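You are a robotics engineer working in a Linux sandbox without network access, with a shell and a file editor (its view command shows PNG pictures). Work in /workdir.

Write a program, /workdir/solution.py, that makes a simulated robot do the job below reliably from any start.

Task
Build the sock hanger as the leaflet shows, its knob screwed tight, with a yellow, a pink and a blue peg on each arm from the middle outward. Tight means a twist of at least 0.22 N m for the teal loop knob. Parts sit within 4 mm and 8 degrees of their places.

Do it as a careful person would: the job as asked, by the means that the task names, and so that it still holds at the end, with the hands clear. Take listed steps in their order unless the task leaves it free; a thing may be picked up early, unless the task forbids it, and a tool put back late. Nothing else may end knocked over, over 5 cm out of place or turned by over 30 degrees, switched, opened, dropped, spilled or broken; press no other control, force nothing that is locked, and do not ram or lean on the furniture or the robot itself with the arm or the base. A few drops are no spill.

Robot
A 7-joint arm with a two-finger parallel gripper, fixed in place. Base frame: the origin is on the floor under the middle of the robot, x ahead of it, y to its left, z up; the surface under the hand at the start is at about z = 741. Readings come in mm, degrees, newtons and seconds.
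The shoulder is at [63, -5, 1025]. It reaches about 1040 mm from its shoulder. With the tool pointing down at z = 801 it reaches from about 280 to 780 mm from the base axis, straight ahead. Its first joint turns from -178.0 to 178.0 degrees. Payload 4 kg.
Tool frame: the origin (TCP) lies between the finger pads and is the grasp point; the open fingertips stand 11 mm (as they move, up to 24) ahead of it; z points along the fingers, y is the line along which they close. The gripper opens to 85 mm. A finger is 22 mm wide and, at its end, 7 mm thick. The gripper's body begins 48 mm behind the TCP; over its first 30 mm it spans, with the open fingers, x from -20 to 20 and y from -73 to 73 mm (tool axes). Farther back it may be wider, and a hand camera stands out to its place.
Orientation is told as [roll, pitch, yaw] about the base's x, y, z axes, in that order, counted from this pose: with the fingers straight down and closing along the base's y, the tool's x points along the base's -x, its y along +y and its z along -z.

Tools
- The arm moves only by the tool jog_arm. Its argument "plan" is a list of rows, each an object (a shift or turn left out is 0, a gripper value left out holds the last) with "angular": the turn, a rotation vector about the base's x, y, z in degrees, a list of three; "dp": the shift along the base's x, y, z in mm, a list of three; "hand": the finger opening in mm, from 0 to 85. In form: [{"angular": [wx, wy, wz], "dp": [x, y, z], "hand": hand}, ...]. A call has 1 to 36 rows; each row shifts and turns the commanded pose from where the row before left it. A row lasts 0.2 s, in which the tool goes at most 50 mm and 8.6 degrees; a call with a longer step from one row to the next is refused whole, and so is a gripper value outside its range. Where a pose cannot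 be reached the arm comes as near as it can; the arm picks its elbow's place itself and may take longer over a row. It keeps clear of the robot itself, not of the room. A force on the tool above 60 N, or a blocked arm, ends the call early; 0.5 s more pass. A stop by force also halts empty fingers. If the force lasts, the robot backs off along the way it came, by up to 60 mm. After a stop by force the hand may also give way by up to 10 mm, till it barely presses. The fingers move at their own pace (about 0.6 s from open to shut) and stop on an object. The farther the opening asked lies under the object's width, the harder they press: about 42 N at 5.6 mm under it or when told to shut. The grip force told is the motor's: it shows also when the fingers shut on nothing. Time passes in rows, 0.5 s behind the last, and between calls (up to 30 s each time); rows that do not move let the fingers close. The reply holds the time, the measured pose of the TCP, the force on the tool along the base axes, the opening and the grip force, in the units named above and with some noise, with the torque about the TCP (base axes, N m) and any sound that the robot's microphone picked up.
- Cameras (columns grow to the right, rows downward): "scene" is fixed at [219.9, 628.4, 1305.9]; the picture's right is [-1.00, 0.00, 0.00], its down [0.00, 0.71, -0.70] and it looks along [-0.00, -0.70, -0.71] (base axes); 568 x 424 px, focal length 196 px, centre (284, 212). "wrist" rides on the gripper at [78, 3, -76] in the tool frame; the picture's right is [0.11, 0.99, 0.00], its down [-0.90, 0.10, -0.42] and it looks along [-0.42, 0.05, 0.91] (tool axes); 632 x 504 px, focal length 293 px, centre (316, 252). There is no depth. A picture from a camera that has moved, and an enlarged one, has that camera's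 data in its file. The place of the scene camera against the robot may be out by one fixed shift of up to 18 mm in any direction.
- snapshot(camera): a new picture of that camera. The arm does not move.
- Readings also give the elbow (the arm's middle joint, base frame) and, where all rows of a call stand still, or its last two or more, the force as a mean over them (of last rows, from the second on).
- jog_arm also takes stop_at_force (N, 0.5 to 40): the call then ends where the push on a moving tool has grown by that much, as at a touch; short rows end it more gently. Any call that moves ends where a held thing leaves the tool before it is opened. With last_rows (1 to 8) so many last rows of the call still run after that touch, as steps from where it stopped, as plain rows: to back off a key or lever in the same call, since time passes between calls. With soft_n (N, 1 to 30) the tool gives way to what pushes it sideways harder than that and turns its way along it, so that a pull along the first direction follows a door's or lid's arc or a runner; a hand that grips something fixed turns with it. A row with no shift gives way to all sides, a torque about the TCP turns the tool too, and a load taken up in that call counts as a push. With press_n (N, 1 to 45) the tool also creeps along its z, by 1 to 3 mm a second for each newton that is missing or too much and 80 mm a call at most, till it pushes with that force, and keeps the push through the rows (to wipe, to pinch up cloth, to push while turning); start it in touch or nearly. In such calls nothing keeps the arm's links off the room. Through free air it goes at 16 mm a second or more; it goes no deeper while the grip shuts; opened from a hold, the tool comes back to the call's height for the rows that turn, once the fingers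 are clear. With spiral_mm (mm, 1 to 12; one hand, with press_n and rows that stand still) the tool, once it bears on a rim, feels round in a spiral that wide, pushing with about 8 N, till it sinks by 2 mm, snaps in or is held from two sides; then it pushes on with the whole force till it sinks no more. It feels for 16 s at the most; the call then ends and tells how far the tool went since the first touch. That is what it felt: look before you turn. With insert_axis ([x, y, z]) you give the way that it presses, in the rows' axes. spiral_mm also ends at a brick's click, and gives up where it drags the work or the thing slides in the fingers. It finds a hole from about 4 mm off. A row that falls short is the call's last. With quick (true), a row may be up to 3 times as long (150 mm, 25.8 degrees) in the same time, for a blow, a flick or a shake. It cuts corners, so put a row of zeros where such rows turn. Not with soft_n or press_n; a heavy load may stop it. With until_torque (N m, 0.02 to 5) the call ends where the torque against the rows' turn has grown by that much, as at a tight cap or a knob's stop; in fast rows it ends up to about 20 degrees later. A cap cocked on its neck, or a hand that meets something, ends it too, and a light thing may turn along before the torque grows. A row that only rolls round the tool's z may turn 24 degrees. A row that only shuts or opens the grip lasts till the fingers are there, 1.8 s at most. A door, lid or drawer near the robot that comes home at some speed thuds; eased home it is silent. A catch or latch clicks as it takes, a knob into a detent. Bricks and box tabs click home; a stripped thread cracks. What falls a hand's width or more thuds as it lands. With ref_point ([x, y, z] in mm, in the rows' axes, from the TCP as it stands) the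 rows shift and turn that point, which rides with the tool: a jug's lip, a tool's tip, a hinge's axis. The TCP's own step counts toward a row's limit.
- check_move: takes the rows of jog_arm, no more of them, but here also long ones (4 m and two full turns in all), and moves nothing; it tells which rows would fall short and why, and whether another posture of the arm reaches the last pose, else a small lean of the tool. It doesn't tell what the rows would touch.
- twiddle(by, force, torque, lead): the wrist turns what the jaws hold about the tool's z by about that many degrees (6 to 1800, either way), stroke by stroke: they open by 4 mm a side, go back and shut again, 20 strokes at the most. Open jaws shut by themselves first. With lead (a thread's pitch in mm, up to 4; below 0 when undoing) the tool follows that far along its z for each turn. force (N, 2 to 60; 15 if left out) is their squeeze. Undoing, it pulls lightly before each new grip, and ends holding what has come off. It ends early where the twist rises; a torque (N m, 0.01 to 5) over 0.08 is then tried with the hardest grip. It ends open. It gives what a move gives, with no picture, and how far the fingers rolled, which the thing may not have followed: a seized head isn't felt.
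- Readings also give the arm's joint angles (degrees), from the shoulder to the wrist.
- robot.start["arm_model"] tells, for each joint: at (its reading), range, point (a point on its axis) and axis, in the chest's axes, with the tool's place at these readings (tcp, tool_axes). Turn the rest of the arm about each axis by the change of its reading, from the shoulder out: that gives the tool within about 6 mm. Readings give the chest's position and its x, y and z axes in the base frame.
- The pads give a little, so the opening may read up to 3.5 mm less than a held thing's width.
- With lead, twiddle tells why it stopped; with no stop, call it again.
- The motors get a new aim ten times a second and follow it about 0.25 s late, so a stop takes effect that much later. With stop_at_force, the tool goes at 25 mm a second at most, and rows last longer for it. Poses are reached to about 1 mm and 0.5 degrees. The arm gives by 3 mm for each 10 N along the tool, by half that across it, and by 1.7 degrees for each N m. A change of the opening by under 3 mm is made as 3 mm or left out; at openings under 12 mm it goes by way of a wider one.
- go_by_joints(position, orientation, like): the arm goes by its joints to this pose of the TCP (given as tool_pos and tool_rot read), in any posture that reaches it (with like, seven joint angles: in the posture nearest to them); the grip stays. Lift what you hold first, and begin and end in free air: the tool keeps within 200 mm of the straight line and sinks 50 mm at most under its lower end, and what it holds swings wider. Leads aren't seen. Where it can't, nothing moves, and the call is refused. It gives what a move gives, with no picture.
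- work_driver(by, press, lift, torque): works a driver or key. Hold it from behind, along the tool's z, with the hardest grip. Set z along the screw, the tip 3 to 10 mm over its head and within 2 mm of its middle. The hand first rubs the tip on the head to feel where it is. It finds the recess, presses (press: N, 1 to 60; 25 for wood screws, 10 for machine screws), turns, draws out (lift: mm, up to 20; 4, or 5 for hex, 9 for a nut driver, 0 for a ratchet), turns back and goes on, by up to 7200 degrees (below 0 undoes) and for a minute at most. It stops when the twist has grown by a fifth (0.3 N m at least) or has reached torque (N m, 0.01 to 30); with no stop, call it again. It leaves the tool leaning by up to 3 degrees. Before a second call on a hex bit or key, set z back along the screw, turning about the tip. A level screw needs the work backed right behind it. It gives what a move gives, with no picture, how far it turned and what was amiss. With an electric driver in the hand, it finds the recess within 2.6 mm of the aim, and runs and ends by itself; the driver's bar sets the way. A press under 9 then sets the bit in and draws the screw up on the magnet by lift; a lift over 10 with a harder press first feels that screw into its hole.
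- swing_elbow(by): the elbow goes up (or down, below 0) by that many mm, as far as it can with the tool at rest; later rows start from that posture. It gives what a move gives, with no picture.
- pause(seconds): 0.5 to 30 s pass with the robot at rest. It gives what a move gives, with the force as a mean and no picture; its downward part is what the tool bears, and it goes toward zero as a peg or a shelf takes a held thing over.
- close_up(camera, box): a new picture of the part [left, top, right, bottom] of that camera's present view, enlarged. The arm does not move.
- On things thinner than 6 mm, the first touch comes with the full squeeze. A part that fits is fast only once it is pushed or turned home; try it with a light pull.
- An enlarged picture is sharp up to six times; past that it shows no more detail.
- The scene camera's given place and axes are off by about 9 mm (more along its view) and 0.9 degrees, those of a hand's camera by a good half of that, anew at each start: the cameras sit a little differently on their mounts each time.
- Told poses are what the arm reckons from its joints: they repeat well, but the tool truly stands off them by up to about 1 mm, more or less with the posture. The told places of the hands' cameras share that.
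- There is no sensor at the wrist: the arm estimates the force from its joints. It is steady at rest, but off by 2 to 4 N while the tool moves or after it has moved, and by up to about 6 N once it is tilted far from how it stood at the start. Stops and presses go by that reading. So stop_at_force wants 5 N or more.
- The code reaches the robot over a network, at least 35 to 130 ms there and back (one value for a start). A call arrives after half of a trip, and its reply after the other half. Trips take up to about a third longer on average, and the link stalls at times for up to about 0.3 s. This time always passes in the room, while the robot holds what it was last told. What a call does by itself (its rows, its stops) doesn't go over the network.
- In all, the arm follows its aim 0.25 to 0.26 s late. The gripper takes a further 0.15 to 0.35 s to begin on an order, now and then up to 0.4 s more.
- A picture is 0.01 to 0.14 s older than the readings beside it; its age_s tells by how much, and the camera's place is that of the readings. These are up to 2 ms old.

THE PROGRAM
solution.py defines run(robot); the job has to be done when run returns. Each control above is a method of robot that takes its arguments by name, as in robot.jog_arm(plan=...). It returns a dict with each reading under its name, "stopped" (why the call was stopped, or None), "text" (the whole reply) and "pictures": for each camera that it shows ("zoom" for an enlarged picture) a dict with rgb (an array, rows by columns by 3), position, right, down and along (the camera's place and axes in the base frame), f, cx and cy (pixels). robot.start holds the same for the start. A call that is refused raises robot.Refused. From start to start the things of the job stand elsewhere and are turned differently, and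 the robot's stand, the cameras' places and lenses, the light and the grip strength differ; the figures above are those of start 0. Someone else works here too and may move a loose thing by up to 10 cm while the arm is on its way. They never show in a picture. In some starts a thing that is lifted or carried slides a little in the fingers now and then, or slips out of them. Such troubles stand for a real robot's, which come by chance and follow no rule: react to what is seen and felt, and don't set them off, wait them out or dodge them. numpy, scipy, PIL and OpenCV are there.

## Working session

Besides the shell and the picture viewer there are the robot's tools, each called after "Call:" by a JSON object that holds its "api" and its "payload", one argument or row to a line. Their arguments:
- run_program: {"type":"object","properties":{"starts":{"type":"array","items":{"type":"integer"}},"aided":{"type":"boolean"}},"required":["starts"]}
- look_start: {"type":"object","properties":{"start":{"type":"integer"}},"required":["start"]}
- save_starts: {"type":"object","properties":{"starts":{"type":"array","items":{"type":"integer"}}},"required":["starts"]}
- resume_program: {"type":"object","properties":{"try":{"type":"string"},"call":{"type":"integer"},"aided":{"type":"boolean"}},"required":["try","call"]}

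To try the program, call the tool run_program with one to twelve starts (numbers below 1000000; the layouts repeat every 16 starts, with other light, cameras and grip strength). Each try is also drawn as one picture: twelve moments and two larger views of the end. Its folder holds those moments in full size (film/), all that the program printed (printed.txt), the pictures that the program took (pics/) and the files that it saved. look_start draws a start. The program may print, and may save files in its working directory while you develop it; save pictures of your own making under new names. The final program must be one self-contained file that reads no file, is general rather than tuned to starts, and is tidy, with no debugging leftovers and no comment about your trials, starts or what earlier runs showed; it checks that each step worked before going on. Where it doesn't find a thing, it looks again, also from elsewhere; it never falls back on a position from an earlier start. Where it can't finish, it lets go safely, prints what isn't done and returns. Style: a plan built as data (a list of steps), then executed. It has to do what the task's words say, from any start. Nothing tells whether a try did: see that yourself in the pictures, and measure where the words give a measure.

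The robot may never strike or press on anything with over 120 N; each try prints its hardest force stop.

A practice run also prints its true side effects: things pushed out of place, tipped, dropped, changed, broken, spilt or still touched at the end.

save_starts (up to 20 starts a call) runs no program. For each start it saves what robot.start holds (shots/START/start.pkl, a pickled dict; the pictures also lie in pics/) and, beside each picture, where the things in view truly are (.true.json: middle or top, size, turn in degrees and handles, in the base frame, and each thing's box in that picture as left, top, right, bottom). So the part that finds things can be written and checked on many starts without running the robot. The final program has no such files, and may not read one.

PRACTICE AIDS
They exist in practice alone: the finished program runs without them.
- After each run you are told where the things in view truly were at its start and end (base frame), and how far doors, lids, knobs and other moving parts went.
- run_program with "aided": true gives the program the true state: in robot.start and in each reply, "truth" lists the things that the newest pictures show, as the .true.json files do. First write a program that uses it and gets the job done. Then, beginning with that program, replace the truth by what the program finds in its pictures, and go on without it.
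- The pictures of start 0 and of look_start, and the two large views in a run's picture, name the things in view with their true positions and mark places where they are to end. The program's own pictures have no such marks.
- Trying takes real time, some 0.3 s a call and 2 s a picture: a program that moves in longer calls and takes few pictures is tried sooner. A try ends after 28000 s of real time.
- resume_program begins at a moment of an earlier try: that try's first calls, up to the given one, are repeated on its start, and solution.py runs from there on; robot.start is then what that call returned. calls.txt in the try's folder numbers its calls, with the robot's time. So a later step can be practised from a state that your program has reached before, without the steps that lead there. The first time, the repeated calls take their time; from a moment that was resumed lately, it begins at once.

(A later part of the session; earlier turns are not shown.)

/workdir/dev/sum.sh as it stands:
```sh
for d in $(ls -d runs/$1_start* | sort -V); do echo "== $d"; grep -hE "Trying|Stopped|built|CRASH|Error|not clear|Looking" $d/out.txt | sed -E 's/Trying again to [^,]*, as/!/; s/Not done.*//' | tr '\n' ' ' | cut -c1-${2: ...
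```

Call:
{"api": "run_program", "payload": {
  "starts": [74,75,76,77,79,80,81,82,83,84,85,86]
}}

```text
start 74: the program ran to its end; ended at 1700 s after 891 calls; force stops 0; side effects: none; picture: runs/030_start74/film.png
truly, at the start (base frame, mm): sock hanger stand middle [611.0, 244.0, 834.0], turned -148.0 degrees; teal hanger arm middle [507.0, 657.0, 751.0], turned 144.0 degrees; teal hanger arm middle [538.0, 550.0, 770.0], turned -4.0 degrees; teal hanger arm middle [542.0, 493.0, 770.0], turned 0.0 degrees; teal hanger arm middle [530.0, 446.0, 770.0], turned -4.0 degrees; white hub cover middle [680.0, 559.0, 761.0], turned -54.0 degrees; teal loop knob middle [666.0, 441.0, 765.0], turned -148.0 degrees; yellow hanging peg middle [655.0, -96.0, 787.0], turned 80.0 degrees; yellow hanging peg middle [497.0, -144.0, 787.0], turned 90.0 degrees; yellow hanging peg middle [575.0, -50.0, 787.0], turned -80.0 degrees; yellow hanging peg middle [654.0, -4.0, 787.0], turned 90.0 degrees; pink hanging peg middle [496.0, -51.0, 787.0], turned 90.0 degrees; pink hanging peg middle [655.0, -143.0, 787.0], turned -100.0 degrees; pink hanging peg middle [497.0, -97.0, 787.0], turned -94.0 degrees; pink hanging peg middle [575.0, -4.0, 787.0], turned -93.0 degrees; blue hanging peg middle [576.0, -143.0, 787.0], turned 86.0 degrees
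truly, at the end (base frame, mm): sock hanger stand middle [611.0, 243.0, 834.0], turned -148.0 degrees; teal hanger arm middle [697.0, 222.0, 888.0], turned -14.0 degrees; teal hanger arm middle [632.0, 329.0, 888.0], turned 77.0 degrees; teal hanger arm middle [526.0, 264.0, 888.0], turned 167.0 degrees; teal hanger arm middle [592.0, 158.0, 888.0], turned -103.0 degrees; white hub cover middle [612.0, 244.0, 909.0], turned 15.0 degrees; teal loop knob middle [611.0, 243.0, 935.0], turned -10.0 degrees; yellow hanging peg middle [628.0, 312.0, 888.0], turned 77.0 degrees; yellow hanging peg middle [544.0, 259.0, 888.0], turned 167.0 degrees; yellow hanging peg middle [595.0, 176.0, 888.0], turned -104.0 degrees; yellow hanging peg middle [679.0, 226.0, 888.0], turned 166.0 degrees; pink hanging peg middle [587.0, 139.0, 888.0], turned 77.0 degrees; pink hanging peg middle [715.0, 217.0, 887.0], turned -14.0 degrees; pink hanging peg middle [508.0, 268.0, 888.0], turned -14.0 degrees; pink hanging peg middle [637.0, 348.0, 888.0], turned 76.0 degrees; blue hanging peg middle [578.0, 104.0, 888.0], turned 77.0 degrees
solution.py:2104: UserWarning: Gimbal lock detected. Setting third angle to zero since it is not possible to uniquely determine all angles.
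  note("set down", move.goal.frame)  #D
solution.py:1940: UserWarning: Gimbal lock detected. Setting third angle to zero since it is not possible to uniquely determine all angles.
  note("take", part.kind, part.frame, "grip", grip.frame, grip.width, grip.cost, self.planner.play(part, grip))  #D

start 75: the program ran to its end; ended at 1897 s after 1013 calls; force stops 0; side effects: none; picture: runs/030_start75/film.png
truly, at the start (base frame, mm): sock hanger stand middle [462.0, 345.0, 841.0], turned 47.0 degrees; teal hanger arm middle [483.0, 744.0, 752.0], turned 105.0 degrees; teal hanger arm middle [520.0, 644.0, 772.0], turned 19.0 degrees; teal hanger arm middle [521.0, 589.0, 772.0], turned 19.0 degrees; teal hanger arm middle [546.0, 529.0, 772.0], turned 22.0 degrees; white hub cover middle [660.0, 694.0, 762.0], turned 61.0 degrees; teal loop knob middle [675.0, 558.0, 767.0], turned -164.0 degrees; yellow hanging peg middle [607.0, -38.0, 791.0], turned 80.0 degrees; yellow hanging peg middle [430.0, -32.0, 791.0], turned -102.0 degrees; yellow hanging peg middle [542.0, 36.0, 791.0], turned 72.0 degrees; yellow hanging peg middle [638.0, 57.0, 791.0], turned 72.0 degrees; pink hanging peg middle [461.0, 63.0, 791.0], turned -117.0 degrees; pink hanging peg middle [591.0, -85.0, 791.0], turned 62.0 degrees; pink hanging peg middle [445.0, 16.0, 791.0], turned 81.0 degrees; pink hanging peg middle [557.0, 84.0, 791.0], turned 72.0 degrees; blue hanging peg middle [510.0, -59.0, 791.0], turned -115.0 degrees
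truly, at the end (base frame, mm): sock hanger stand middle [462.0, 346.0, 841.0], turned 41.0 degrees; teal hanger arm middle [454.0, 252.0, 899.0], turned -94.0 degrees; teal hanger arm middle [368.0, 353.0, 899.0], turned 176.0 degrees; teal hanger arm middle [556.0, 338.0, 899.0], turned -5.0 degrees; teal hanger arm middle [469.0, 440.0, 899.0], turned 85.0 degrees; white hub cover middle [462.0, 346.0, 922.0], turned -48.0 degrees; teal loop knob middle [462.0, 346.0, 950.0], turned -158.0 degrees; yellow hanging peg middle [387.0, 351.0, 899.0], turned 174.0 degrees; yellow hanging peg middle [537.0, 340.0, 898.0], turned 175.0 degrees; yellow hanging peg middle [468.0, 422.0, 899.0], turned 85.0 degrees; yellow hanging peg middle [455.0, 271.0, 899.0], turned 85.0 degrees; pink hanging peg middle [471.0, 461.0, 899.0], turned -96.0 degrees; pink hanging peg middle [452.0, 232.0, 899.0], turned 86.0 degrees; pink hanging peg middle [577.0, 337.0, 899.0], turned -5.0 degrees; pink hanging peg middle [347.0, 354.0, 899.0], turned 175.0 degrees; blue hanging peg middle [450.0, 192.0, 899.0], turned -94.0 degrees
solution.py:2104: UserWarning: Gimbal lock detected. Setting third angle to zero since it is not possible to uniquely determine all angles.
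  note("set down", move.goal.frame)  #D

start 76: the program ran to its end; ended at 1692 s after 881 calls; force stops 0; side effects: none; picture: runs/030_start76/film.png
truly, at the start (base frame, mm): sock hanger stand middle [699.0, 152.0, 841.0], turned -106.0 degrees; teal hanger arm middle [567.0, 481.0, 773.0], turned 26.0 degrees; teal hanger arm middle [623.0, 435.0, 775.0], turned 3.0 degrees; teal hanger arm middle [627.0, 382.0, 775.0], turned 3.0 degrees; teal hanger arm middle [630.0, 329.0, 775.0], turned 3.0 degrees; white hub cover middle [765.0, 464.0, 766.0], turned -56.0 degrees; teal loop knob middle [673.0, 259.0, 761.0], turned 46.0 degrees; yellow hanging peg middle [681.0, -173.0, 793.0], turned -105.0 degrees; yellow hanging peg middle [515.0, -201.0, 793.0], turned 83.0 degrees; yellow hanging peg middle [606.0, -117.0, 793.0], turned 83.0 degrees; yellow hanging peg middle [692.0, -79.0, 793.0], turned 83.0 degrees; pink hanging peg middle [527.0, -107.0, 793.0], turned 85.0 degrees; pink hanging peg middle [675.0, -220.0, 793.0], turned 83.0 degrees; pink hanging peg middle [521.0, -154.0, 793.0], turned 83.0 degrees; pink hanging peg middle [612.0, -70.0, 793.0], turned -96.0 degrees; blue hanging peg middle [595.0, -211.0, 793.0], turned 83.0 degrees
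truly, at the end (base frame, mm): sock hanger stand middle [703.0, 151.0, 841.0], turned -106.0 degrees; teal hanger arm middle [659.0, 229.0, 896.0], turned 120.0 degrees; teal hanger arm middle [781.0, 195.0, 896.0], turned 29.0 degrees; teal hanger arm middle [625.0, 108.0, 896.0], turned -151.0 degrees; teal hanger arm middle [746.0, 73.0, 896.0], turned -61.0 degrees; white hub cover middle [703.0, 151.0, 918.0], turned -41.0 degrees; teal loop knob middle [703.0, 151.0, 944.0], turned 18.0 degrees; yellow hanging peg middle [737.0, 88.0, 896.0], turned -61.0 degrees; yellow hanging peg middle [640.0, 117.0, 895.0], turned -151.0 degrees; yellow hanging peg middle [667.0, 213.0, 895.0], turned 119.0 degrees; yellow hanging peg middle [765.0, 187.0, 895.0], turned -150.0 degrees; pink hanging peg middle [649.0, 246.0, 895.0], turned 120.0 degrees; pink hanging peg middle [756.0, 56.0, 897.0], turned 119.0 degrees; pink hanging peg middle [798.0, 205.0, 895.0], turned 29.0 degrees; pink hanging peg middle [608.0, 98.0, 895.0], turned 29.0 degrees; blue hanging peg middle [575.0, 79.0, 896.0], turned -151.0 degrees
solution.py:1940: UserWarning: Gimbal lock detected. Setting third angle to zero since it is not possible to uniquely determine all angles.
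  note("take", part.kind, part.frame, "grip", grip.frame, grip.width, grip.cost, self.planner.play(part, grip))  #D

start 77: the program ran to its end; ended at 1410 s after 745 calls; force stops 0; side effects: none; picture: runs/030_start77/film.png
truly, at the start (base frame, mm): sock hanger stand middle [618.0, 322.0, 844.0], turned -145.0 degrees; teal hanger arm middle [500.0, 687.0, 779.0], turned 7.0 degrees; teal hanger arm middle [512.0, 647.0, 779.0], turned 9.0 degrees; teal hanger arm middle [512.0, 583.0, 779.0], turned 7.0 degrees; teal hanger arm middle [525.0, 525.0, 779.0], turned 20.0 degrees; white hub cover middle [645.0, 673.0, 770.0], turned 26.0 degrees; teal loop knob middle [668.0, 579.0, 780.0], turned 6.0 degrees; yellow hanging peg middle [731.0, 56.0, 797.0], turned 99.0 degrees; yellow hanging peg middle [580.0, -16.0, 797.0], turned 99.0 degrees; yellow hanging peg middle [644.0, 90.0, 797.0], turned 99.0 degrees; yellow hanging peg middle [715.0, 149.0, 797.0], turned -74.0 degrees; pink hanging peg middle [565.0, 77.0, 797.0], turned 108.0 degrees; pink hanging peg middle [738.0, 10.0, 797.0], turned 95.0 degrees; pink hanging peg middle [573.0, 30.0, 797.0], turned 99.0 degrees; pink hanging peg middle [636.0, 136.0, 797.0], turned -73.0 degrees; blue hanging peg middle [659.0, -3.0, 797.0], turned -77.0 degrees
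truly, at the end (base frame, mm): sock hanger stand middle [618.0, 322.0, 844.0], turned -147.0 degrees; teal hanger arm middle [531.0, 341.0, 900.0], turned 167.0 degrees; teal hanger arm middle [599.0, 235.0, 900.0], turned -102.0 degrees; teal hanger arm middle [638.0, 409.0, 900.0], turned 77.0 degrees; teal hanger arm middle [705.0, 303.0, 900.0], turned -12.0 degrees; white hub cover middle [618.0, 321.0, 921.0], turned -83.0 degrees; teal loop knob middle [618.0, 322.0, 947.0], turned 141.0 degrees; yellow hanging peg middle [602.0, 253.0, 899.0], turned 78.0 degrees; yellow hanging peg middle [687.0, 307.0, 899.0], turned -14.0 degrees; yellow hanging peg middle [634.0, 391.0, 899.0], turned -103.0 degrees; yellow hanging peg middle [549.0, 338.0, 899.0], turned 169.0 degrees; pink hanging peg middle [594.0, 216.0, 899.0], turned 78.0 degrees; pink hanging peg middle [724.0, 299.0, 899.0], turned 167.0 degrees; pink hanging peg middle [642.0, 428.0, 899.0], turned -103.0 degrees; pink hanging peg middle [512.0, 346.0, 899.0], turned 169.0 degrees; blue hanging peg middle [651.0, 465.0, 899.0], turned -103.0 degrees

start 79: the program ran to its end; ended at 1539 s after 883 calls; force stops 0; side effects: none; picture: runs/030_start79/film.png
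truly, at the start (base frame, mm): sock hanger stand middle [637.0, 309.0, 838.0], turned 83.0 degrees; teal hanger arm middle [558.0, 668.0, 770.0], turned -21.0 degrees; teal hanger arm middle [540.0, 618.0, 770.0], turned -12.0 degrees; teal hanger arm middle [549.0, 557.0, 770.0], turned -11.0 degrees; teal hanger arm middle [532.0, 512.0, 770.0], turned -4.0 degrees; white hub cover middle [694.0, 627.0, 761.0], turned -167.0 degrees; teal loop knob middle [680.0, 517.0, 771.0], turned 83.0 degrees; yellow hanging peg middle [719.0, -63.0, 789.0], turned 80.0 degrees; yellow hanging peg middle [546.0, -83.0, 789.0], turned 80.0 degrees; yellow hanging peg middle [645.0, 0.0, 789.0], turned -109.0 degrees; yellow hanging peg middle [736.0, 34.0, 789.0], turned 80.0 degrees; pink hanging peg middle [563.0, 14.0, 789.0], turned 80.0 degrees; pink hanging peg middle [711.0, -111.0, 789.0], turned 75.0 degrees; pink hanging peg middle [555.0, -35.0, 789.0], turned 80.0 degrees; pink hanging peg middle [654.0, 48.0, 789.0], turned -104.0 degrees; blue hanging peg middle [629.0, -97.0, 789.0], turned -109.0 degrees
truly, at the end (base frame, mm): sock hanger stand middle [637.0, 309.0, 838.0], turned 81.0 degrees; teal hanger arm middle [711.0, 364.0, 896.0], turned 36.0 degrees; teal hanger arm middle [583.0, 384.0, 896.0], turned 125.0 degrees; teal hanger arm middle [691.0, 234.0, 896.0], turned -54.0 degrees; teal hanger arm middle [562.0, 254.0, 896.0], turned -144.0 degrees; white hub cover middle [637.0, 308.0, 918.0], turned -143.0 degrees; teal loop knob middle [637.0, 309.0, 945.0], turned -124.0 degrees; yellow hanging peg middle [679.0, 249.0, 895.0], turned 126.0 degrees; yellow hanging peg middle [578.0, 265.0, 895.0], turned -144.0 degrees; yellow hanging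 peg middle [594.0, 369.0, 895.0], turned -55.0 degrees; yellow hanging peg middle [695.0, 353.0, 895.0], turned 36.0 degrees; pink hanging peg middle [728.0, 376.0, 895.0], turned 37.0 degrees; pink hanging peg middle [702.0, 217.0, 895.0], turned 126.0 degrees; pink hanging peg middle [547.0, 243.0, 895.0], turned -144.0 degrees; pink hanging peg middle [571.0, 401.0, 895.0], turned -54.0 degrees; blue hanging peg middle [548.0, 433.0, 895.0], turned -55.0 degrees

start 80: the program ran to its end; ended at 1985 s after 1046 calls; force stops 0; side effects: none; picture: runs/030_start80/film.png
truly, at the start (base frame, mm): sock hanger stand middle [478.0, 186.0, 838.0], turned -121.0 degrees; teal hanger arm middle [537.0, 578.0, 772.0], turned 1.0 degrees; teal hanger arm middle [517.0, 518.0, 772.0], turned -13.0 degrees; teal hanger arm middle [515.0, 463.0, 772.0], turned 0.0 degrees; teal hanger arm middle [493.0, 413.0, 772.0], turned -13.0 degrees; white hub cover middle [664.0, 506.0, 763.0], turned 47.0 degrees; teal loop knob middle [636.0, 412.0, 773.0], turned 55.0 degrees; yellow hanging peg middle [563.0, -141.0, 790.0], turned 71.0 degrees; yellow hanging peg middle [392.0, -139.0, 790.0], turned -116.0 degrees; yellow hanging peg middle [499.0, -71.0, 790.0], turned 73.0 degrees; yellow hanging peg middle [591.0, -49.0, 790.0], turned 73.0 degrees; pink hanging peg middle [420.0, -47.0, 790.0], turned -102.0 degrees; pink hanging peg middle [549.0, -187.0, 790.0], turned 73.0 degrees; pink hanging peg middle [406.0, -93.0, 790.0], turned 66.0 degrees; pink hanging peg middle [513.0, -25.0, 790.0], turned 73.0 degrees; blue hanging peg middle [471.0, -163.0, 790.0], turned 74.0 degrees
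truly, at the end (base frame, mm): sock hanger stand middle [477.0, 187.0, 838.0], turned -122.0 degrees; teal hanger arm middle [456.0, 275.0, 895.0], turned 104.0 degrees; teal hanger arm middle [389.0, 167.0, 895.0], turned -167.0 degrees; teal hanger arm middle [499.0, 99.0, 895.0], turned -76.0 degrees; teal hanger arm middle [566.0, 208.0, 895.0], turned 14.0 degrees; white hub cover middle [476.0, 187.0, 917.0], turned -132.0 degrees; teal loop knob middle [477.0, 187.0, 943.0], turned -115.0 degrees; yellow hanging peg middle [495.0, 116.0, 894.0], turned -76.0 degrees; yellow hanging peg middle [408.0, 172.0, 894.0], turned -167.0 degrees; yellow hanging peg middle [548.0, 205.0, 894.0], turned 13.0 degrees; yellow hanging peg middle [460.0, 258.0, 894.0], turned 104.0 degrees; pink hanging peg middle [451.0, 294.0, 894.0], turned -76.0 degrees; pink hanging peg middle [369.0, 162.0, 894.0], turned -168.0 degrees; pink hanging peg middle [503.0, 80.0, 894.0], turned 104.0 degrees; pink hanging peg middle [586.0, 214.0, 894.0], turned 13.0 degrees; blue hanging peg middle [514.0, 42.0, 894.0], turned -76.0 degrees
solution.py:2104: UserWarning: Gimbal lock detected. Setting third angle to zero since it is not possible to uniquely determine all angles.
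  note("set down", move.goal.frame)  #D

start 81: the program ran to its end; ended at 1380 s after 747 calls; force stops 0; side effects: none; picture: runs/030_start81/film.png
truly, at the start (base frame, mm): sock hanger stand middle [524.0, 89.0, 847.0], turned 6.0 degrees; teal hanger arm middle [533.0, 582.0, 778.0], turned -14.0 degrees; teal hanger arm middle [524.0, 522.0, 778.0], turned 2.0 degrees; teal hanger arm middle [526.0, 458.0, 778.0], turned -3.0 degrees; teal hanger arm middle [515.0, 407.0, 776.0], turned -5.0 degrees; white hub cover middle [681.0, 526.0, 769.0], turned 37.0 degrees; teal loop knob middle [647.0, 432.0, 773.0], turned 109.0 degrees; yellow hanging peg middle [662.0, -212.0, 797.0], turned 79.0 degrees; yellow hanging peg middle [486.0, -228.0, 797.0], turned 79.0 degrees; yellow hanging peg middle [589.0, -147.0, 797.0], turned -93.0 degrees; yellow hanging peg middle [682.0, -115.0, 797.0], turned 79.0 degrees; pink hanging peg middle [506.0, -130.0, 797.0], turned 79.0 degrees; pink hanging peg middle [653.0, -261.0, 797.0], turned 79.0 degrees; pink hanging peg middle [496.0, -179.0, 797.0], turned 79.0 degrees; pink hanging peg middle [599.0, -98.0, 797.0], turned -99.0 degrees; blue hanging peg middle [569.0, -245.0, 797.0], turned 79.0 degrees
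truly, at the end (base frame, mm): sock hanger stand middle [524.0, 88.0, 847.0], turned 6.0 degrees; teal hanger arm middle [585.0, 160.0, 906.0], turned 50.0 degrees; teal hanger arm middle [597.0, 29.0, 906.0], turned -39.0 degrees; teal hanger arm middle [465.0, 15.0, 906.0], turned -129.0 degrees; teal hanger arm middle [451.0, 149.0, 906.0], turned 140.0 degrees; white hub cover middle [524.0, 89.0, 928.0], turned 75.0 degrees; teal loop knob middle [524.0, 88.0, 956.0], turned -163.0 degrees; yellow hanging peg middle [467.0, 136.0, 905.0], turned 141.0 degrees; yellow hanging peg middle [582.0, 40.0, 905.0], turned 140.0 degrees; yellow hanging peg middle [477.0, 31.0, 905.0], turned -129.0 degrees; yellow hanging peg middle [573.0, 146.0, 905.0], turned -130.0 degrees; pink hanging peg middle [453.0, -1.0, 905.0], turned 51.0 degrees; pink hanging peg middle [599.0, 176.0, 905.0], turned -129.0 degrees; pink hanging peg middle [613.0, 15.0, 905.0], turned 140.0 degrees; pink hanging peg middle [436.0, 162.0, 905.0], turned -40.0 degrees; blue hanging peg middle [644.0, -10.0, 905.0], turned 140.0 degrees

start 82: the program ran to its end; ended at 611 s after 316 calls; force stops 0; side effects: none; picture: runs/030_start82/film.png
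truly, at the start (base frame, mm): sock hanger stand middle [590.0, 281.0, 836.0], turned -66.0 degrees; teal hanger arm middle [556.0, 718.0, 772.0], turned -4.0 degrees; teal hanger arm middle [549.0, 660.0, 772.0], turned 7.0 degrees; teal hanger arm middle [560.0, 616.0, 772.0], turned 1.0 degrees; teal hanger arm middle [498.0, 557.0, 770.0], turned -23.0 degrees; white hub cover middle [695.0, 676.0, 763.0], turned 34.0 degrees; teal loop knob middle [701.0, 459.0, 764.0], turned -1.0 degrees; yellow hanging peg middle [601.0, -68.0, 790.0], turned 93.0 degrees; yellow hanging peg middle [445.0, -122.0, 790.0], turned 92.0 degrees; yellow hanging peg middle [520.0, -25.0, 790.0], turned -79.0 degrees; yellow hanging peg middle [597.0, 25.0, 790.0], turned 98.0 degrees; pink hanging peg middle [440.0, -29.0, 790.0], turned 93.0 degrees; pink hanging peg middle [603.0, -115.0, 790.0], turned 93.0 degrees; pink hanging peg middle [442.0, -75.0, 790.0], turned -85.0 degrees; pink hanging peg middle [517.0, 21.0, 790.0], turned 93.0 degrees; blue hanging peg middle [524.0, -119.0, 790.0], turned 95.0 degrees
truly, at the end (base frame, mm): sock hanger stand middle [590.0, 281.0, 836.0], turned -66.0 degrees; teal hanger arm middle [558.0, 198.0, 890.0], turned -111.0 degrees; teal hanger arm middle [673.0, 249.0, 890.0], turned -21.0 degrees; teal hanger arm middle [622.0, 363.0, 890.0], turned 69.0 degrees; teal hanger arm middle [508.0, 312.0, 890.0], turned 159.0 degrees; white hub cover middle [695.0, 676.0, 763.0], turned 34.0 degrees; teal loop knob middle [701.0, 459.0, 764.0], turned -1.0 degrees; yellow hanging peg middle [445.0, -122.0, 790.0], turned 92.0 degrees; yellow hanging peg middle [520.0, -25.0, 790.0], turned -79.0 degrees; yellow hanging peg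 middle [597.0, 25.0, 790.0], turned 98.0 degrees; pink hanging peg middle [440.0, -29.0, 790.0], turned 93.0 degrees; pink hanging peg middle [442.0, -75.0, 790.0], turned -85.0 degrees; pink hanging peg middle [517.0, 21.0, 790.0], turned 93.0 degrees; blue hanging peg middle [524.0, -119.0, 790.0], turned 95.0 degrees; blue hanging peg middle [599.0, -22.0, 790.0], turned 91.0 degrees; blue hanging peg middle [522.0, -72.0, 790.0], turned 101.0 degrees

start 83: the program ran to its end; ended at 1299 s after 695 calls; force stops 0; side effects: none; picture: runs/030_start83/film.png
truly, at the start (base frame, mm): sock hanger stand middle [571.0, 194.0, 843.0], turned -110.0 degrees; teal hanger arm middle [452.0, 603.0, 777.0], turned 21.0 degrees; teal hanger arm middle [464.0, 552.0, 777.0], turned 33.0 degrees; teal hanger arm middle [488.0, 508.0, 777.0], turned 25.0 degrees; teal hanger arm middle [492.0, 456.0, 777.0], turned 15.0 degrees; white hub cover middle [597.0, 617.0, 768.0], turned -112.0 degrees; teal loop knob middle [611.0, 480.0, 772.0], turned 12.0 degrees; yellow hanging peg middle [591.0, -106.0, 795.0], turned 69.0 degrees; yellow hanging peg middle [423.0, -117.0, 795.0], turned 78.0 degrees; yellow hanging peg middle [523.0, -42.0, 795.0], turned 78.0 degrees; yellow hanging peg middle [612.0, -13.0, 795.0], turned 78.0 degrees; pink hanging peg middle [444.0, -24.0, 795.0], turned 87.0 degrees; pink hanging peg middle [581.0, -152.0, 795.0], turned -93.0 degrees; pink hanging peg middle [433.0, -71.0, 795.0], turned -111.0 degrees; pink hanging peg middle [533.0, 5.0, 795.0], turned 78.0 degrees; blue hanging peg middle [502.0, -134.0, 795.0], turned 78.0 degrees
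truly, at the end (base frame, mm): sock hanger stand middle [572.0, 194.0, 843.0], turned -110.0 degrees; teal hanger arm middle [533.0, 275.0, 899.0], turned 115.0 degrees; teal hanger arm middle [653.0, 233.0, 899.0], turned 26.0 degrees; teal hanger arm middle [491.0, 155.0, 899.0], turned -154.0 degrees; teal hanger arm middle [610.0, 113.0, 899.0], turned -64.0 degrees; white hub cover middle [571.0, 195.0, 920.0], turned 119.0 degrees; teal loop knob middle [572.0, 194.0, 946.0], turned -73.0 degrees; yellow hanging peg middle [508.0, 164.0, 898.0], turned -154.0 degrees; yellow hanging peg middle [636.0, 226.0, 898.0], turned 26.0 degrees; yellow hanging peg middle [542.0, 258.0, 898.0], turned 115.0 degrees; yellow hanging peg middle [603.0, 131.0, 898.0], turned -64.0 degrees; pink hanging peg middle [619.0, 95.0, 898.0], turned 114.0 degrees; pink hanging peg middle [671.0, 242.0, 898.0], turned 26.0 degrees; pink hanging peg middle [474.0, 147.0, 898.0], turned 26.0 degrees; pink hanging peg middle [525.0, 293.0, 898.0], turned 115.0 degrees; blue hanging peg middle [439.0, 131.0, 898.0], turned -154.0 degrees

start 84: the program ran to its end; ended at 1407 s after 780 calls; force stops 0; side effects: none; picture: runs/030_start84/film.png
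truly, at the start (base frame, mm): sock hanger stand middle [628.0, 326.0, 848.0], turned 115.0 degrees; teal hanger arm middle [595.0, 648.0, 780.0], turned 0.0 degrees; teal hanger arm middle [588.0, 601.0, 780.0], turned -6.0 degrees; teal hanger arm middle [590.0, 539.0, 780.0], turned 0.0 degrees; teal hanger arm middle [579.0, 486.0, 780.0], turned -2.0 degrees; white hub cover middle [732.0, 597.0, 771.0], turned -101.0 degrees; teal loop knob middle [729.0, 496.0, 782.0], turned -85.0 degrees; yellow hanging peg middle [696.0, -48.0, 799.0], turned 84.0 degrees; yellow hanging peg middle [526.0, -78.0, 799.0], turned -106.0 degrees; yellow hanging peg middle [619.0, 9.0, 799.0], turned 84.0 degrees; yellow hanging peg middle [706.0, 48.0, 799.0], turned 87.0 degrees; pink hanging peg middle [536.0, 19.0, 799.0], turned 84.0 degrees; pink hanging peg middle [690.0, -97.0, 799.0], turned 84.0 degrees; pink hanging peg middle [531.0, -30.0, 799.0], turned 84.0 degrees; pink hanging peg middle [624.0, 58.0, 799.0], turned -105.0 degrees; blue hanging peg middle [608.0, -87.0, 799.0], turned -99.0 degrees
truly, at the end (base frame, mm): sock hanger stand middle [628.0, 326.0, 848.0], turned 116.0 degrees; teal hanger arm middle [597.0, 239.0, 905.0], turned -110.0 degrees; teal hanger arm middle [715.0, 295.0, 905.0], turned -19.0 degrees; teal hanger arm middle [659.0, 413.0, 905.0], turned 70.0 degrees; teal hanger arm middle [541.0, 356.0, 905.0], turned 161.0 degrees; white hub cover middle [629.0, 326.0, 927.0], turned -41.0 degrees; teal loop knob middle [628.0, 326.0, 954.0], turned 85.0 degrees; yellow hanging peg middle [603.0, 258.0, 904.0], turned 70.0 degrees; yellow hanging peg middle [653.0, 395.0, 905.0], turned 69.0 degrees; yellow hanging peg middle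 [698.0, 302.0, 904.0], turned -20.0 degrees; yellow hanging peg middle [559.0, 349.0, 904.0], turned 160.0 degrees; pink hanging peg middle [735.0, 289.0, 904.0], turned -20.0 degrees; pink hanging peg middle [522.0, 363.0, 904.0], turned 160.0 degrees; pink hanging peg middle [667.0, 431.0, 904.0], turned -107.0 degrees; pink hanging peg middle [590.0, 220.0, 904.0], turned -109.0 degrees; blue hanging peg middle [681.0, 469.0, 904.0], turned -110.0 degrees

start 85: the program ran to its end; ended at 1361 s after 736 calls; force stops 0; side effects: none; picture: runs/030_start85/film.png
truly, at the start (base frame, mm): sock hanger stand middle [584.0, 210.0, 845.0], turned 109.0 degrees; teal hanger arm middle [509.0, 648.0, 761.0], turned 105.0 degrees; teal hanger arm middle [523.0, 540.0, 780.0], turned -18.0 degrees; teal hanger arm middle [523.0, 484.0, 780.0], turned -6.0 degrees; teal hanger arm middle [488.0, 396.0, 761.0], turned -149.0 degrees; white hub cover middle [676.0, 542.0, 770.0], turned -77.0 degrees; teal loop knob middle [653.0, 434.0, 775.0], turned -126.0 degrees; yellow hanging peg middle [673.0, -145.0, 798.0], turned 85.0 degrees; yellow hanging peg middle [506.0, -177.0, 798.0], turned 92.0 degrees; yellow hanging peg middle [596.0, -90.0, 798.0], turned 75.0 degrees; yellow hanging peg middle [681.0, -50.0, 798.0], turned -86.0 degrees; pink hanging peg middle [515.0, -82.0, 798.0], turned -97.0 degrees; pink hanging peg middle [668.0, -193.0, 798.0], turned 78.0 degrees; pink hanging peg middle [511.0, -130.0, 798.0], turned 75.0 degrees; pink hanging peg middle [601.0, -42.0, 798.0], turned 89.0 degrees; blue hanging peg middle [587.0, -185.0, 798.0], turned 79.0 degrees
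truly, at the end (base frame, mm): sock hanger stand middle [584.0, 210.0, 845.0], turned 108.0 degrees; teal hanger arm middle [625.0, 291.0, 902.0], turned 63.0 degrees; teal hanger arm middle [665.0, 170.0, 902.0], turned -26.0 degrees; teal hanger arm middle [504.0, 250.0, 902.0], turned 153.0 degrees; teal hanger arm middle [544.0, 129.0, 902.0], turned -117.0 degrees; white hub cover middle [584.0, 210.0, 923.0], turned 157.0 degrees; teal loop knob middle [584.0, 210.0, 950.0], turned -24.0 degrees; yellow hanging peg middle [553.0, 146.0, 901.0], turned -118.0 degrees; yellow hanging peg middle [616.0, 274.0, 901.0], turned 64.0 degrees; yellow hanging peg middle [520.0, 242.0, 901.0], turned 153.0 degrees; yellow hanging peg middle [649.0, 178.0, 901.0], turned 153.0 degrees; pink hanging peg middle [534.0, 112.0, 901.0], turned -116.0 degrees; pink hanging peg middle [633.0, 308.0, 901.0], turned 64.0 degrees; pink hanging peg middle [486.0, 259.0, 901.0], turned 153.0 degrees; pink hanging peg middle [683.0, 160.0, 901.0], turned 154.0 degrees; blue hanging peg middle [517.0, 78.0, 901.0], turned 63.0 degrees
solution.py:1940: UserWarning: Gimbal lock detected. Setting third angle to zero since it is not possible to uniquely determine all angles.
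  note("take", part.kind, part.frame, "grip", grip.frame, grip.width, grip.cost, self.planner.play(part, grip))  #D
solution.py:2104: UserWarning: Gimbal lock detected. Setting third angle to zero since it is not possible to uniquely determine all angles.
  note("set down", move.goal.frame)  #D

start 86: the program ran to its end; ended at 1479 s after 786 calls; force stops 0; side effects: none; picture: runs/030_start86/film.png
truly, at the start (base frame, mm): sock hanger stand middle [379.0, 140.0, 826.0], turned 168.0 degrees; teal hanger arm middle [350.0, 606.0, 761.0], turned 28.0 degrees; teal hanger arm middle [362.0, 540.0, 761.0], turned 4.0 degrees; teal hanger arm middle [479.0, 523.0, 759.0], turned -156.0 degrees; teal hanger arm middle [373.0, 409.0, 751.0], turned -24.0 degrees; white hub cover middle [490.0, 604.0, 752.0], turned -2.0 degrees; yellow hanging peg middle [561.0, -50.0, 779.0], turned 115.0 degrees; yellow hanging peg middle [434.0, -161.0, 779.0], turned 115.0 degrees; yellow hanging peg middle [468.0, -41.0, 779.0], turned 115.0 degrees; yellow hanging peg middle [521.0, 36.0, 779.0], turned 115.0 degrees; pink hanging peg middle [394.0, -75.0, 779.0], turned 115.0 degrees; pink hanging peg middle [581.0, -93.0, 779.0], turned 115.0 degrees; pink hanging peg middle [414.0, -118.0, 779.0], turned 115.0 degrees; pink hanging peg middle [448.0, 2.0, 779.0], turned -65.0 degrees; blue hanging peg middle [508.0, -127.0, 779.0], turned 110.0 degrees; blue hanging peg middle [541.0, -7.0, 779.0], turned -69.0 degrees
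truly, at the end (base frame, mm): sock hanger stand middle [379.0, 140.0, 826.0], turned 168.0 degrees; teal hanger arm middle [331.0, 216.0, 882.0], turned 122.0 degrees; teal hanger arm middle [303.0, 91.0, 882.0], turned -147.0 degrees; teal hanger arm middle [426.0, 64.0, 882.0], turned -58.0 degrees; teal hanger arm middle [455.0, 188.0, 882.0], turned 32.0 degrees; white hub cover middle [379.0, 139.0, 904.0], turned 63.0 degrees; teal loop knob middle [379.0, 140.0, 930.0], turned -81.0 degrees; yellow hanging peg middle [416.0, 79.0, 881.0], turned 122.0 degrees; yellow hanging peg middle [340.0, 200.0, 881.0], turned 122.0 degrees; yellow hanging peg middle [318.0, 101.0, 881.0], turned -147.0 degrees; yellow hanging peg middle [439.0, 179.0, 881.0], turned 32.0 degrees; pink hanging peg middle [286.0, 81.0, 882.0], turned 33.0 degrees; pink hanging peg middle [436.0, 47.0, 881.0], turned 123.0 degrees; pink hanging peg middle [320.0, 233.0, 882.0], turned 122.0 degrees; pink hanging peg middle [471.0, 199.0, 882.0], turned -149.0 degrees; blue hanging peg middle [457.0, 14.0, 881.0], turned 121.0 degrees
```

```bash
cd /workdir; sh dev/sum.sh 030 | grep -v '^$' | paste - - | sed 's/== runs.030_//'; grep -H twists runs/030_start*/out.txt | sed 's/runs.030_start//; s/.out.txt//; s/twists//' | tr '\n' ';'; echo; cat > dev/f.sh <<'EOF'
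awk -F'[][]' -v a=$2 -v b=$3 '$2>=a && $2<=b' runs/$1/out.txt | grep -v "righted\|entered\|SAVED\|tint\|by joints" | sed -E 's/ +/ /g' | cut -c1-150
EOF
sh dev/f.sh 030_start82 180 260 | grep -v " hanger"; grep "stock\|track" runs/030_start82/out.txt | head -8
```

```text
start74	[58] ! the arm does not lie as expected. [285] ! the knob does not lie as expected. [889] The hanger is built. 
start75	[39] Looking again, as the tray is not in sight. [65] Looking again, as the tray is not in sight. [65] ! the kit was not found. [75] Looking again, as the arms are not in sight. [87] Looking again, as the arms are not in sight. [87] ! the kit was not found. [201] ! the arm slipped out of the fingers. [1011] The hanger is built. 
start76	[65] ! the knob does not lie as expected. [542] ! the pink peg slipped out of the fingers. [878] The hanger is built. 
start77	[743] The hanger is built. 
start79	[164] ! the arm 2 is not in its place. [880] The hanger is built. 
start80	[209] ! the arm does not get where it is sent (stopped in row 9: the held thing left the tool; the commanded pose is now the measured one). [210] ! the knob slipped out of the fingers. [583] ! the pink peg slipped out of the fingers. [686] ! the pink peg slipped out of the fingers. [744] ! the fingers did not get the pink peg. [1044] The hanger is built. 
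start81	[745] The hanger is built. 
start82	[146] ! the arm does not lie as expected. [263] ! the cover is out of the hand's reach. [273] ! the cover is out of the hand's reach. [283] ! the cover is out of the hand's reach. [293] ! the cover is out of the hand's reach. [303] ! the cover is out of the hand's reach. [313] Stopped, as the cover is out of the hand's reach.  
start83	[693] The hanger is built. 
start84	[778] The hanger is built. 
start85	[734] The hanger is built. 
start86	[102] ! the arm does not get where it is sent (it falls short). [784] The hanger is built. 
74:[436]  [0.31 0.3  0.32 0.26 0.3  0.33] 29.90;75:[516]  [0.16 0.16 0.13 0.06 0.06 0.4  0.44] 43.10;76:[328]  [0.27 0.3  0.57] 23.90;76:[370]  by loop [0.36 0.21 0.3  0.45] 22.60;77:[276]  [0.36 0.49] 43.70;79:[406]  [0.01 0.04 0.22 0.41 0.45] 34.10;80:[362]  [0.18 0.08 0.42 0.45] 25.20;80:[387]  by loop [0.51 0.54] 24.30;81:[246]  [0.22 0.24 0.31 0.42] 28.40;81:[267]  by loop [0.48 0.51] 27.00;83:[261]  [0.3  0.42] 32.10;84:[307]  [0.25 0.35 0.39] 37.40;85:[293]  [0.38 0.41] 37.50;86:[328]  [0.36 0.35] 23.70;86:[350]  by loop [0.41 0.45] 22.30;
[183] held [-0. -0. 0.5 -0.2 0.3 0.4] 1.00 13.20 
[197] take arm [456.9 391.6 754. 90.1 0.2 25.6] grip [ 47.7 19.8 5.5 -90. 0. 168. ] 11.07 1.82 10
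[207] seen [-1. -0.3 0. -0.2 0. -0.1] 1.00
[212] shut 11.20 [ 0.2 -0.3 -0. 0.1 -0.1 0.3] [ 1.48 2.21 -0.11]
[213] set down [ 641.7 673.7 784.9 40. 0. -164.3]
[217] held [ 0. -0.6 -0. -0.3 -0.1 0.5] 0.94 11.20 
[231] track tray [ 0.2 0. 0.3 -0.1 0. -0. ] 0.62
[231] take arm [ 642.4 669.2 776.7 -0.1 -0.1 -164.4] grip [ 52.2 0. 22.6 180. -35. 180. ] 24.37 1.35 10
[238] seen [ 0.1 -0.1 0. 0.2 0.1 -0. ] 1.00
[243] shut 24.40 [ 0.6 0.5 -0.6 0.2 -0. -0.2] [ 0.28 3.64 -1.04]
[252] held [-0.3 0. -0. -0.5 3.6 0.3] 1.00 24.40 
[252] host [ 0.2 0.1 -0. 0. 0. -0. ] 0.98
[254] held [ 0. 0. -0.2 -0. -0.2 0. ] 1.00 24.40 
[254] host [-0.3 -0.3 -0. 0. 0. 0. ] 0.98
[260] held [-0. 0. 0.1 0.1 0.1 0. ] 1.00 24.40 
[260] down 1 [-0.7 -0.6 1.9 -0.2 0.1 0. ] [ 0.18 -0.13 -0.67]
[46] stock arm [438.6 583.5 763.8   6.3  -9.8 -23.4] 1.00
[46] stock arm [491.8 723.3 776.   -0.3  -0.   -4.4] 1.00
[46] stock arm [485.2 651.6 776.2   0.2   0.    7.1] 0.99
[46] stock arm [495.5 614.8 776.4   0.1   0.1   0.7] 0.96
[46] stock cover [706.4 678.4 748.3  -1.3  -2.8   0.8] 0.92
[46] stock knob [701.9 459.  741.5  -0.9  -0.3 164.7] 0.99
[167]   track tray [-0.5 -0.1 -0.  -0.1  0.  -0. ] 0.66
[167] stock arm [ 473.4  685.6  804.4 -177.5   18.1    2.6] 1.00
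```

```bash
cd /workdir; wc -l src/*; cat src/60_scout.py
```

```text
    87 src/00_head.py
   330 src/10_shapes.py
   168 src/15_kinds.py
   250 src/20_vision.py
   115 src/25_search.py
   184 src/30_scene.py
   242 src/40_arm.py
   129 src/50_pilot.py
   191 src/60_scout.py
   183 src/65_planner.py
   242 src/70_handler.py
   350 src/80_builder.py
  2471 total
# ---------------------------------------------------------------- finding things

KIT = {"arm": 4, "cover": 1, "knob": 1, **dict.fromkeys(PEGS, 4)}
SWEEPS = [(520, (70, 47, 24, 1)), (440, (-50, -25, 0, 25, 50, 75))]
ROUND_THE_HUB = [(270, 210), (270, 270), (200, 210), (90, 210), (90, 270), (150, 240)]


class Scout:
    """Looks about and keeps the scene up to date."""

    def __init__(self, pilot):
        self.pilot, self.arm, self.scene = pilot, pilot.arm, pilot.scene
        self.overviews = []

    def survey(self):
        """Finds the stand, the leaflet, the rack and the tray, with the parts on them."""
        self.arm.grip(85)
        self.overviews = []
        wanted = {"leaflet": self.find_leaflet, "rack": self.find_rack, "tray": self.find_tray}
        for radius, bearings in SWEEPS:
            for heading in bearings:
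                self.pilot.travel(shift(*self.arm.reach.shoulder[:2], self.scene.table + 390) @ turn(z=heading)
                                  @ shift(radius) @ turn(y=-10) @ turn(z=-90) @ DOWN)
                self.overviews.append(self.arm.look())
            try:
                if not self.scene.hanger:
                    self.find_stand()
                for name, finder in wanted.items():
                    if name not in self.scene.fixtures:
                        self.scene.fixtures[name] = finder()
                return
            except Trouble as trouble:
                print(f"Looking again, as {trouble}.")
        raise Trouble("the kit was not found")

    def find_stand(self):
        """Finds the stand and, on it, the camera's seat and colour cast and the kit's size."""
        arm, scene = self.arm, self.scene
        sightings = [(view, find_hub(view, (*view.eye[:2], ROUGH_TABLE + HUB_HEIGHT), 330)) for view in self.overviews]
        if not any(hub for _, hub in sightings):
            raise Trouble("the stand is not in sight")
        top, close = best(hub for _, hub in sightings if hub).frame[:3, 3], []
        for spin, distance in 3 * ROUND_THE_HUB:
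            close.append(self.pilot.look_at(top + circle(55, 0), distance, close[-4:], [spin]))
            hub = find_hub(close[-1], top, 70)
            sightings += [(close[-1], hub)] if hub else []
            hub = hub or find_hub(arm.look(), top, 180)
            top = hub.frame[:3, 3] if hub else top
            sightings = [(view, hub) for view, hub in sightings if hub and np.linalg.norm((hub.frame[:3, 3] - top)[:2]) < 35]
            if sum(view in close for view, _ in sightings) >= 5:
                fix, hub, scale, sway = calibrate(sightings)
                note("calibrate", len(sightings), fix, hub, scale * 100, sway)  #D
                if sway < 1.5 and abs(scale - 1) < 0.1:
                    break
                sightings = sightings[-4:]
        else:
            raise Trouble("the views of the stand do not agree")
        scene.hanger = {"stand": Thing("stand", stand_shape(scale), hub),
                        "foot": Thing("foot", foot_shape(scale), hub @ shift(z=-scale * HUB_HEIGHT))}
        scene.table, scene.scale, scene.kinds = hub[2, 3] - scale * HUB_HEIGHT, scale, kinds_of(scale)
        close = [view for view, _ in sightings[-5:]]
        for view in close:
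            view.correct(fix, 1)
        white = np.median(colours_at(carry(hub, scale * circle(HUB_RADIUS - 3, 0)), close), axis=0)
        arm.fix, arm.balance = fix, white.mean() / white
        for view in self.overviews:
            view.correct(fix, arm.balance)

    def find_leaflet(self):
        leaflet = find_leaflet(self.overviews, np.r_[self.scene.stand.middle[:2], self.scene.table])
        if leaflet.quality < 0.5:
            raise Trouble("the leaflet is not in sight")
        return leaflet

    def under(self, view):
        return np.r_[view.eye[:2], self.scene.table]

    def find_rack(self):
        def likeliest(racks, views):
            return max(racks, key=lambda rack: 8 * rack.quality + len(scene.pegs_on(rack, views)))

        scene = self.scene
        racks = [rack for view in self.overviews for rack in scene.mats("rack", [view], self.under(view), 420)]
        if not racks:
            raise Trouble("the rack is not in sight")
        rack = likeliest(racks, self.overviews)
        for enough in (12, 9):
            views = self.two_views(rack.middle + 35 * UP, 160)
            rack = likeliest([fit(rack.at(rack.frame @ shift(x)), views, ON_TABLE, 8) for x in range(-96, 97, 8)], views)
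            pegs = scene.pegs_on(rack, views)
            note("rack", rack.frame, rack.quality, len(pegs))  #D
            if len(pegs) >= enough:
                break
        else:
            raise Trouble("the pegs are not in sight")
        for name in {peg.kind for peg in pegs}:
            heads = np.vstack([carry(peg.frame, ON_HEAD) for peg in pegs if peg.kind == name])
            learn_tint(scene.kinds[name].shape, colours_at(heads, views))
            note("tint", name, scene.kinds[name].shape.tint)  #D
        scene.loose += pegs
        return rack

    def find_tray(self):
        scene = self.scene
        arms = [fit(guess, [view]) for view in self.overviews
                for guess in scene.spots("arm", [view], self.under(view), 380)[:12]]
        if not arms or best(arms).quality < 0.4:
            raise Trouble("the arms are not in sight")
        middle = np.median([arm.middle for arm in arms if arm.quality > 0.75 * best(arms).quality], axis=0)
        middle += 35 * self.arm.reach.outward(middle)
        views = self.two_views(middle, 220)
        for name in ("arm", "cover", "knob"):
            self.take_stock(name, views, middle, 260)
        trays = scene.mats("tray", views, middle, 260)
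        if not trays or best(trays).quality < 0.5:
            raise Trouble("the tray is not in sight")
        scene.fixtures["post"] = Thing("post", post_shape(scene.scale), best(trays).frame)
        return best(trays)

    def two_views(self, middle, radius):
        views = []
        for _ in range(2):
            views.append(self.pilot.look_at(middle + circle(radius, 0, 16), 170 + 0.85 * radius, views,
                                            but=self.scene.loose))
        return views

    def missing(self, name):
        return KIT[name] - sum(thing.kind == name for thing in self.scene.things() + self.arm.load(self.arm.frame))

    def take_stock(self, name, views, middle, half):
        """Notes the parts of a kind that the views show, with a closer look at doubtful ones."""
        scene = self.scene
        for part in scene.find(name, views, middle, half):
            if not self.missing(name):
                break
            if part.quality < 0.8:
                closer = self.two_views(part.middle, part.radius + 25)
                part = best([scene.settled(part, closer)] + scene.find(name, closer, part.middle, part.radius + 40))
            note("stock", name, part.frame, part.quality)  #D
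            if part.quality > 0.55:
                scene.loose.append(part.at(scene.rested(part)))

    def restock(self, near):
        """Looks round a point, then elsewhere, till every part of the kit is accounted for."""
        scene = self.scene
        tray, rack = (scene.fixtures[name].middle for name in ("tray", "rack"))
        low = [np.r_[place[:2], scene.table + 20] for place in (near, scene.stand.middle, tray, rack, *near + circle(210, 0, 6))]
        for middle in low[:4] + [scene.stand.middle + 45 * UP, rack + 77 * UP] + low[4:]:
            try:
                views = self.two_views(middle, 170)
            except Trouble:
                continue
            scene.track(scene.fixtures["tray"], [scene.fixtures["post"]], views)
            scene.track(scene.fixtures["rack"], list(filter(scene.hangs, scene.loose)), views)
            for part in list(scene.loose):
                core, others = carry(part.frame, part.shape.core), scene.things(part)
                if not scene.hangs(part) and all(view.shows(core, others).mean() > 0.5 for view in views):
                    seen = scene.polished(scene.settled(part, views, part), views, part)
                    part.frame = scene.rested(seen)
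                    if seen.quality < 0.55:
                        scene.loose.remove(part)
            for peg in scene.pegs_on(scene.fixtures["rack"], views):
                known = any(np.linalg.norm(peg.middle - part.middle) < 15 for part in scene.loose)
                if self.missing(peg.kind) and not known and scene.refit(peg, views, HANGING).quality > 0.55:
                    scene.loose.append(peg)
            for name in filter(self.missing, KIT):
                self.take_stock(name, views, middle, 200)
            if not any(map(self.missing, KIT)):
                return

    def check_hanger(self, glance=False):
        """Makes sure of where the hanger stands; tells whether it has been moved.

        A glance is skipped where the camera has no good view of it.
        """
        scene, before = self.scene, self.scene.stand.frame
        points = np.vstack([carry(thing.frame, thing.shape.case.points) for thing in scene.hanger.values()])
        if glance and self.arm.vantage(self.arm.frame).shows(scene.hanger["foot"].points).mean() < 0.6:
            return False
        seen = scene.fit_hanger(before, [self.arm.look(points)])
        note("  hanger", inverse(before) @ seen.frame, seen.quality)  #D
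        if seen.quality > 0.6 and glance:
            return False
        for _ in range(2):
            if seen.quality < 0.6:
                seen = scene.find_hanger(self.two_views(before[:3, 3], 260))
                note("  hanger sought", inverse(before) @ seen.frame, seen.quality)  #D
        if seen.quality < 0.5:
            raise Trouble("the stand is not in sight")
        scene.move_hanger(seen.frame)
        return max(gap(before, seen.frame)) > 3
```

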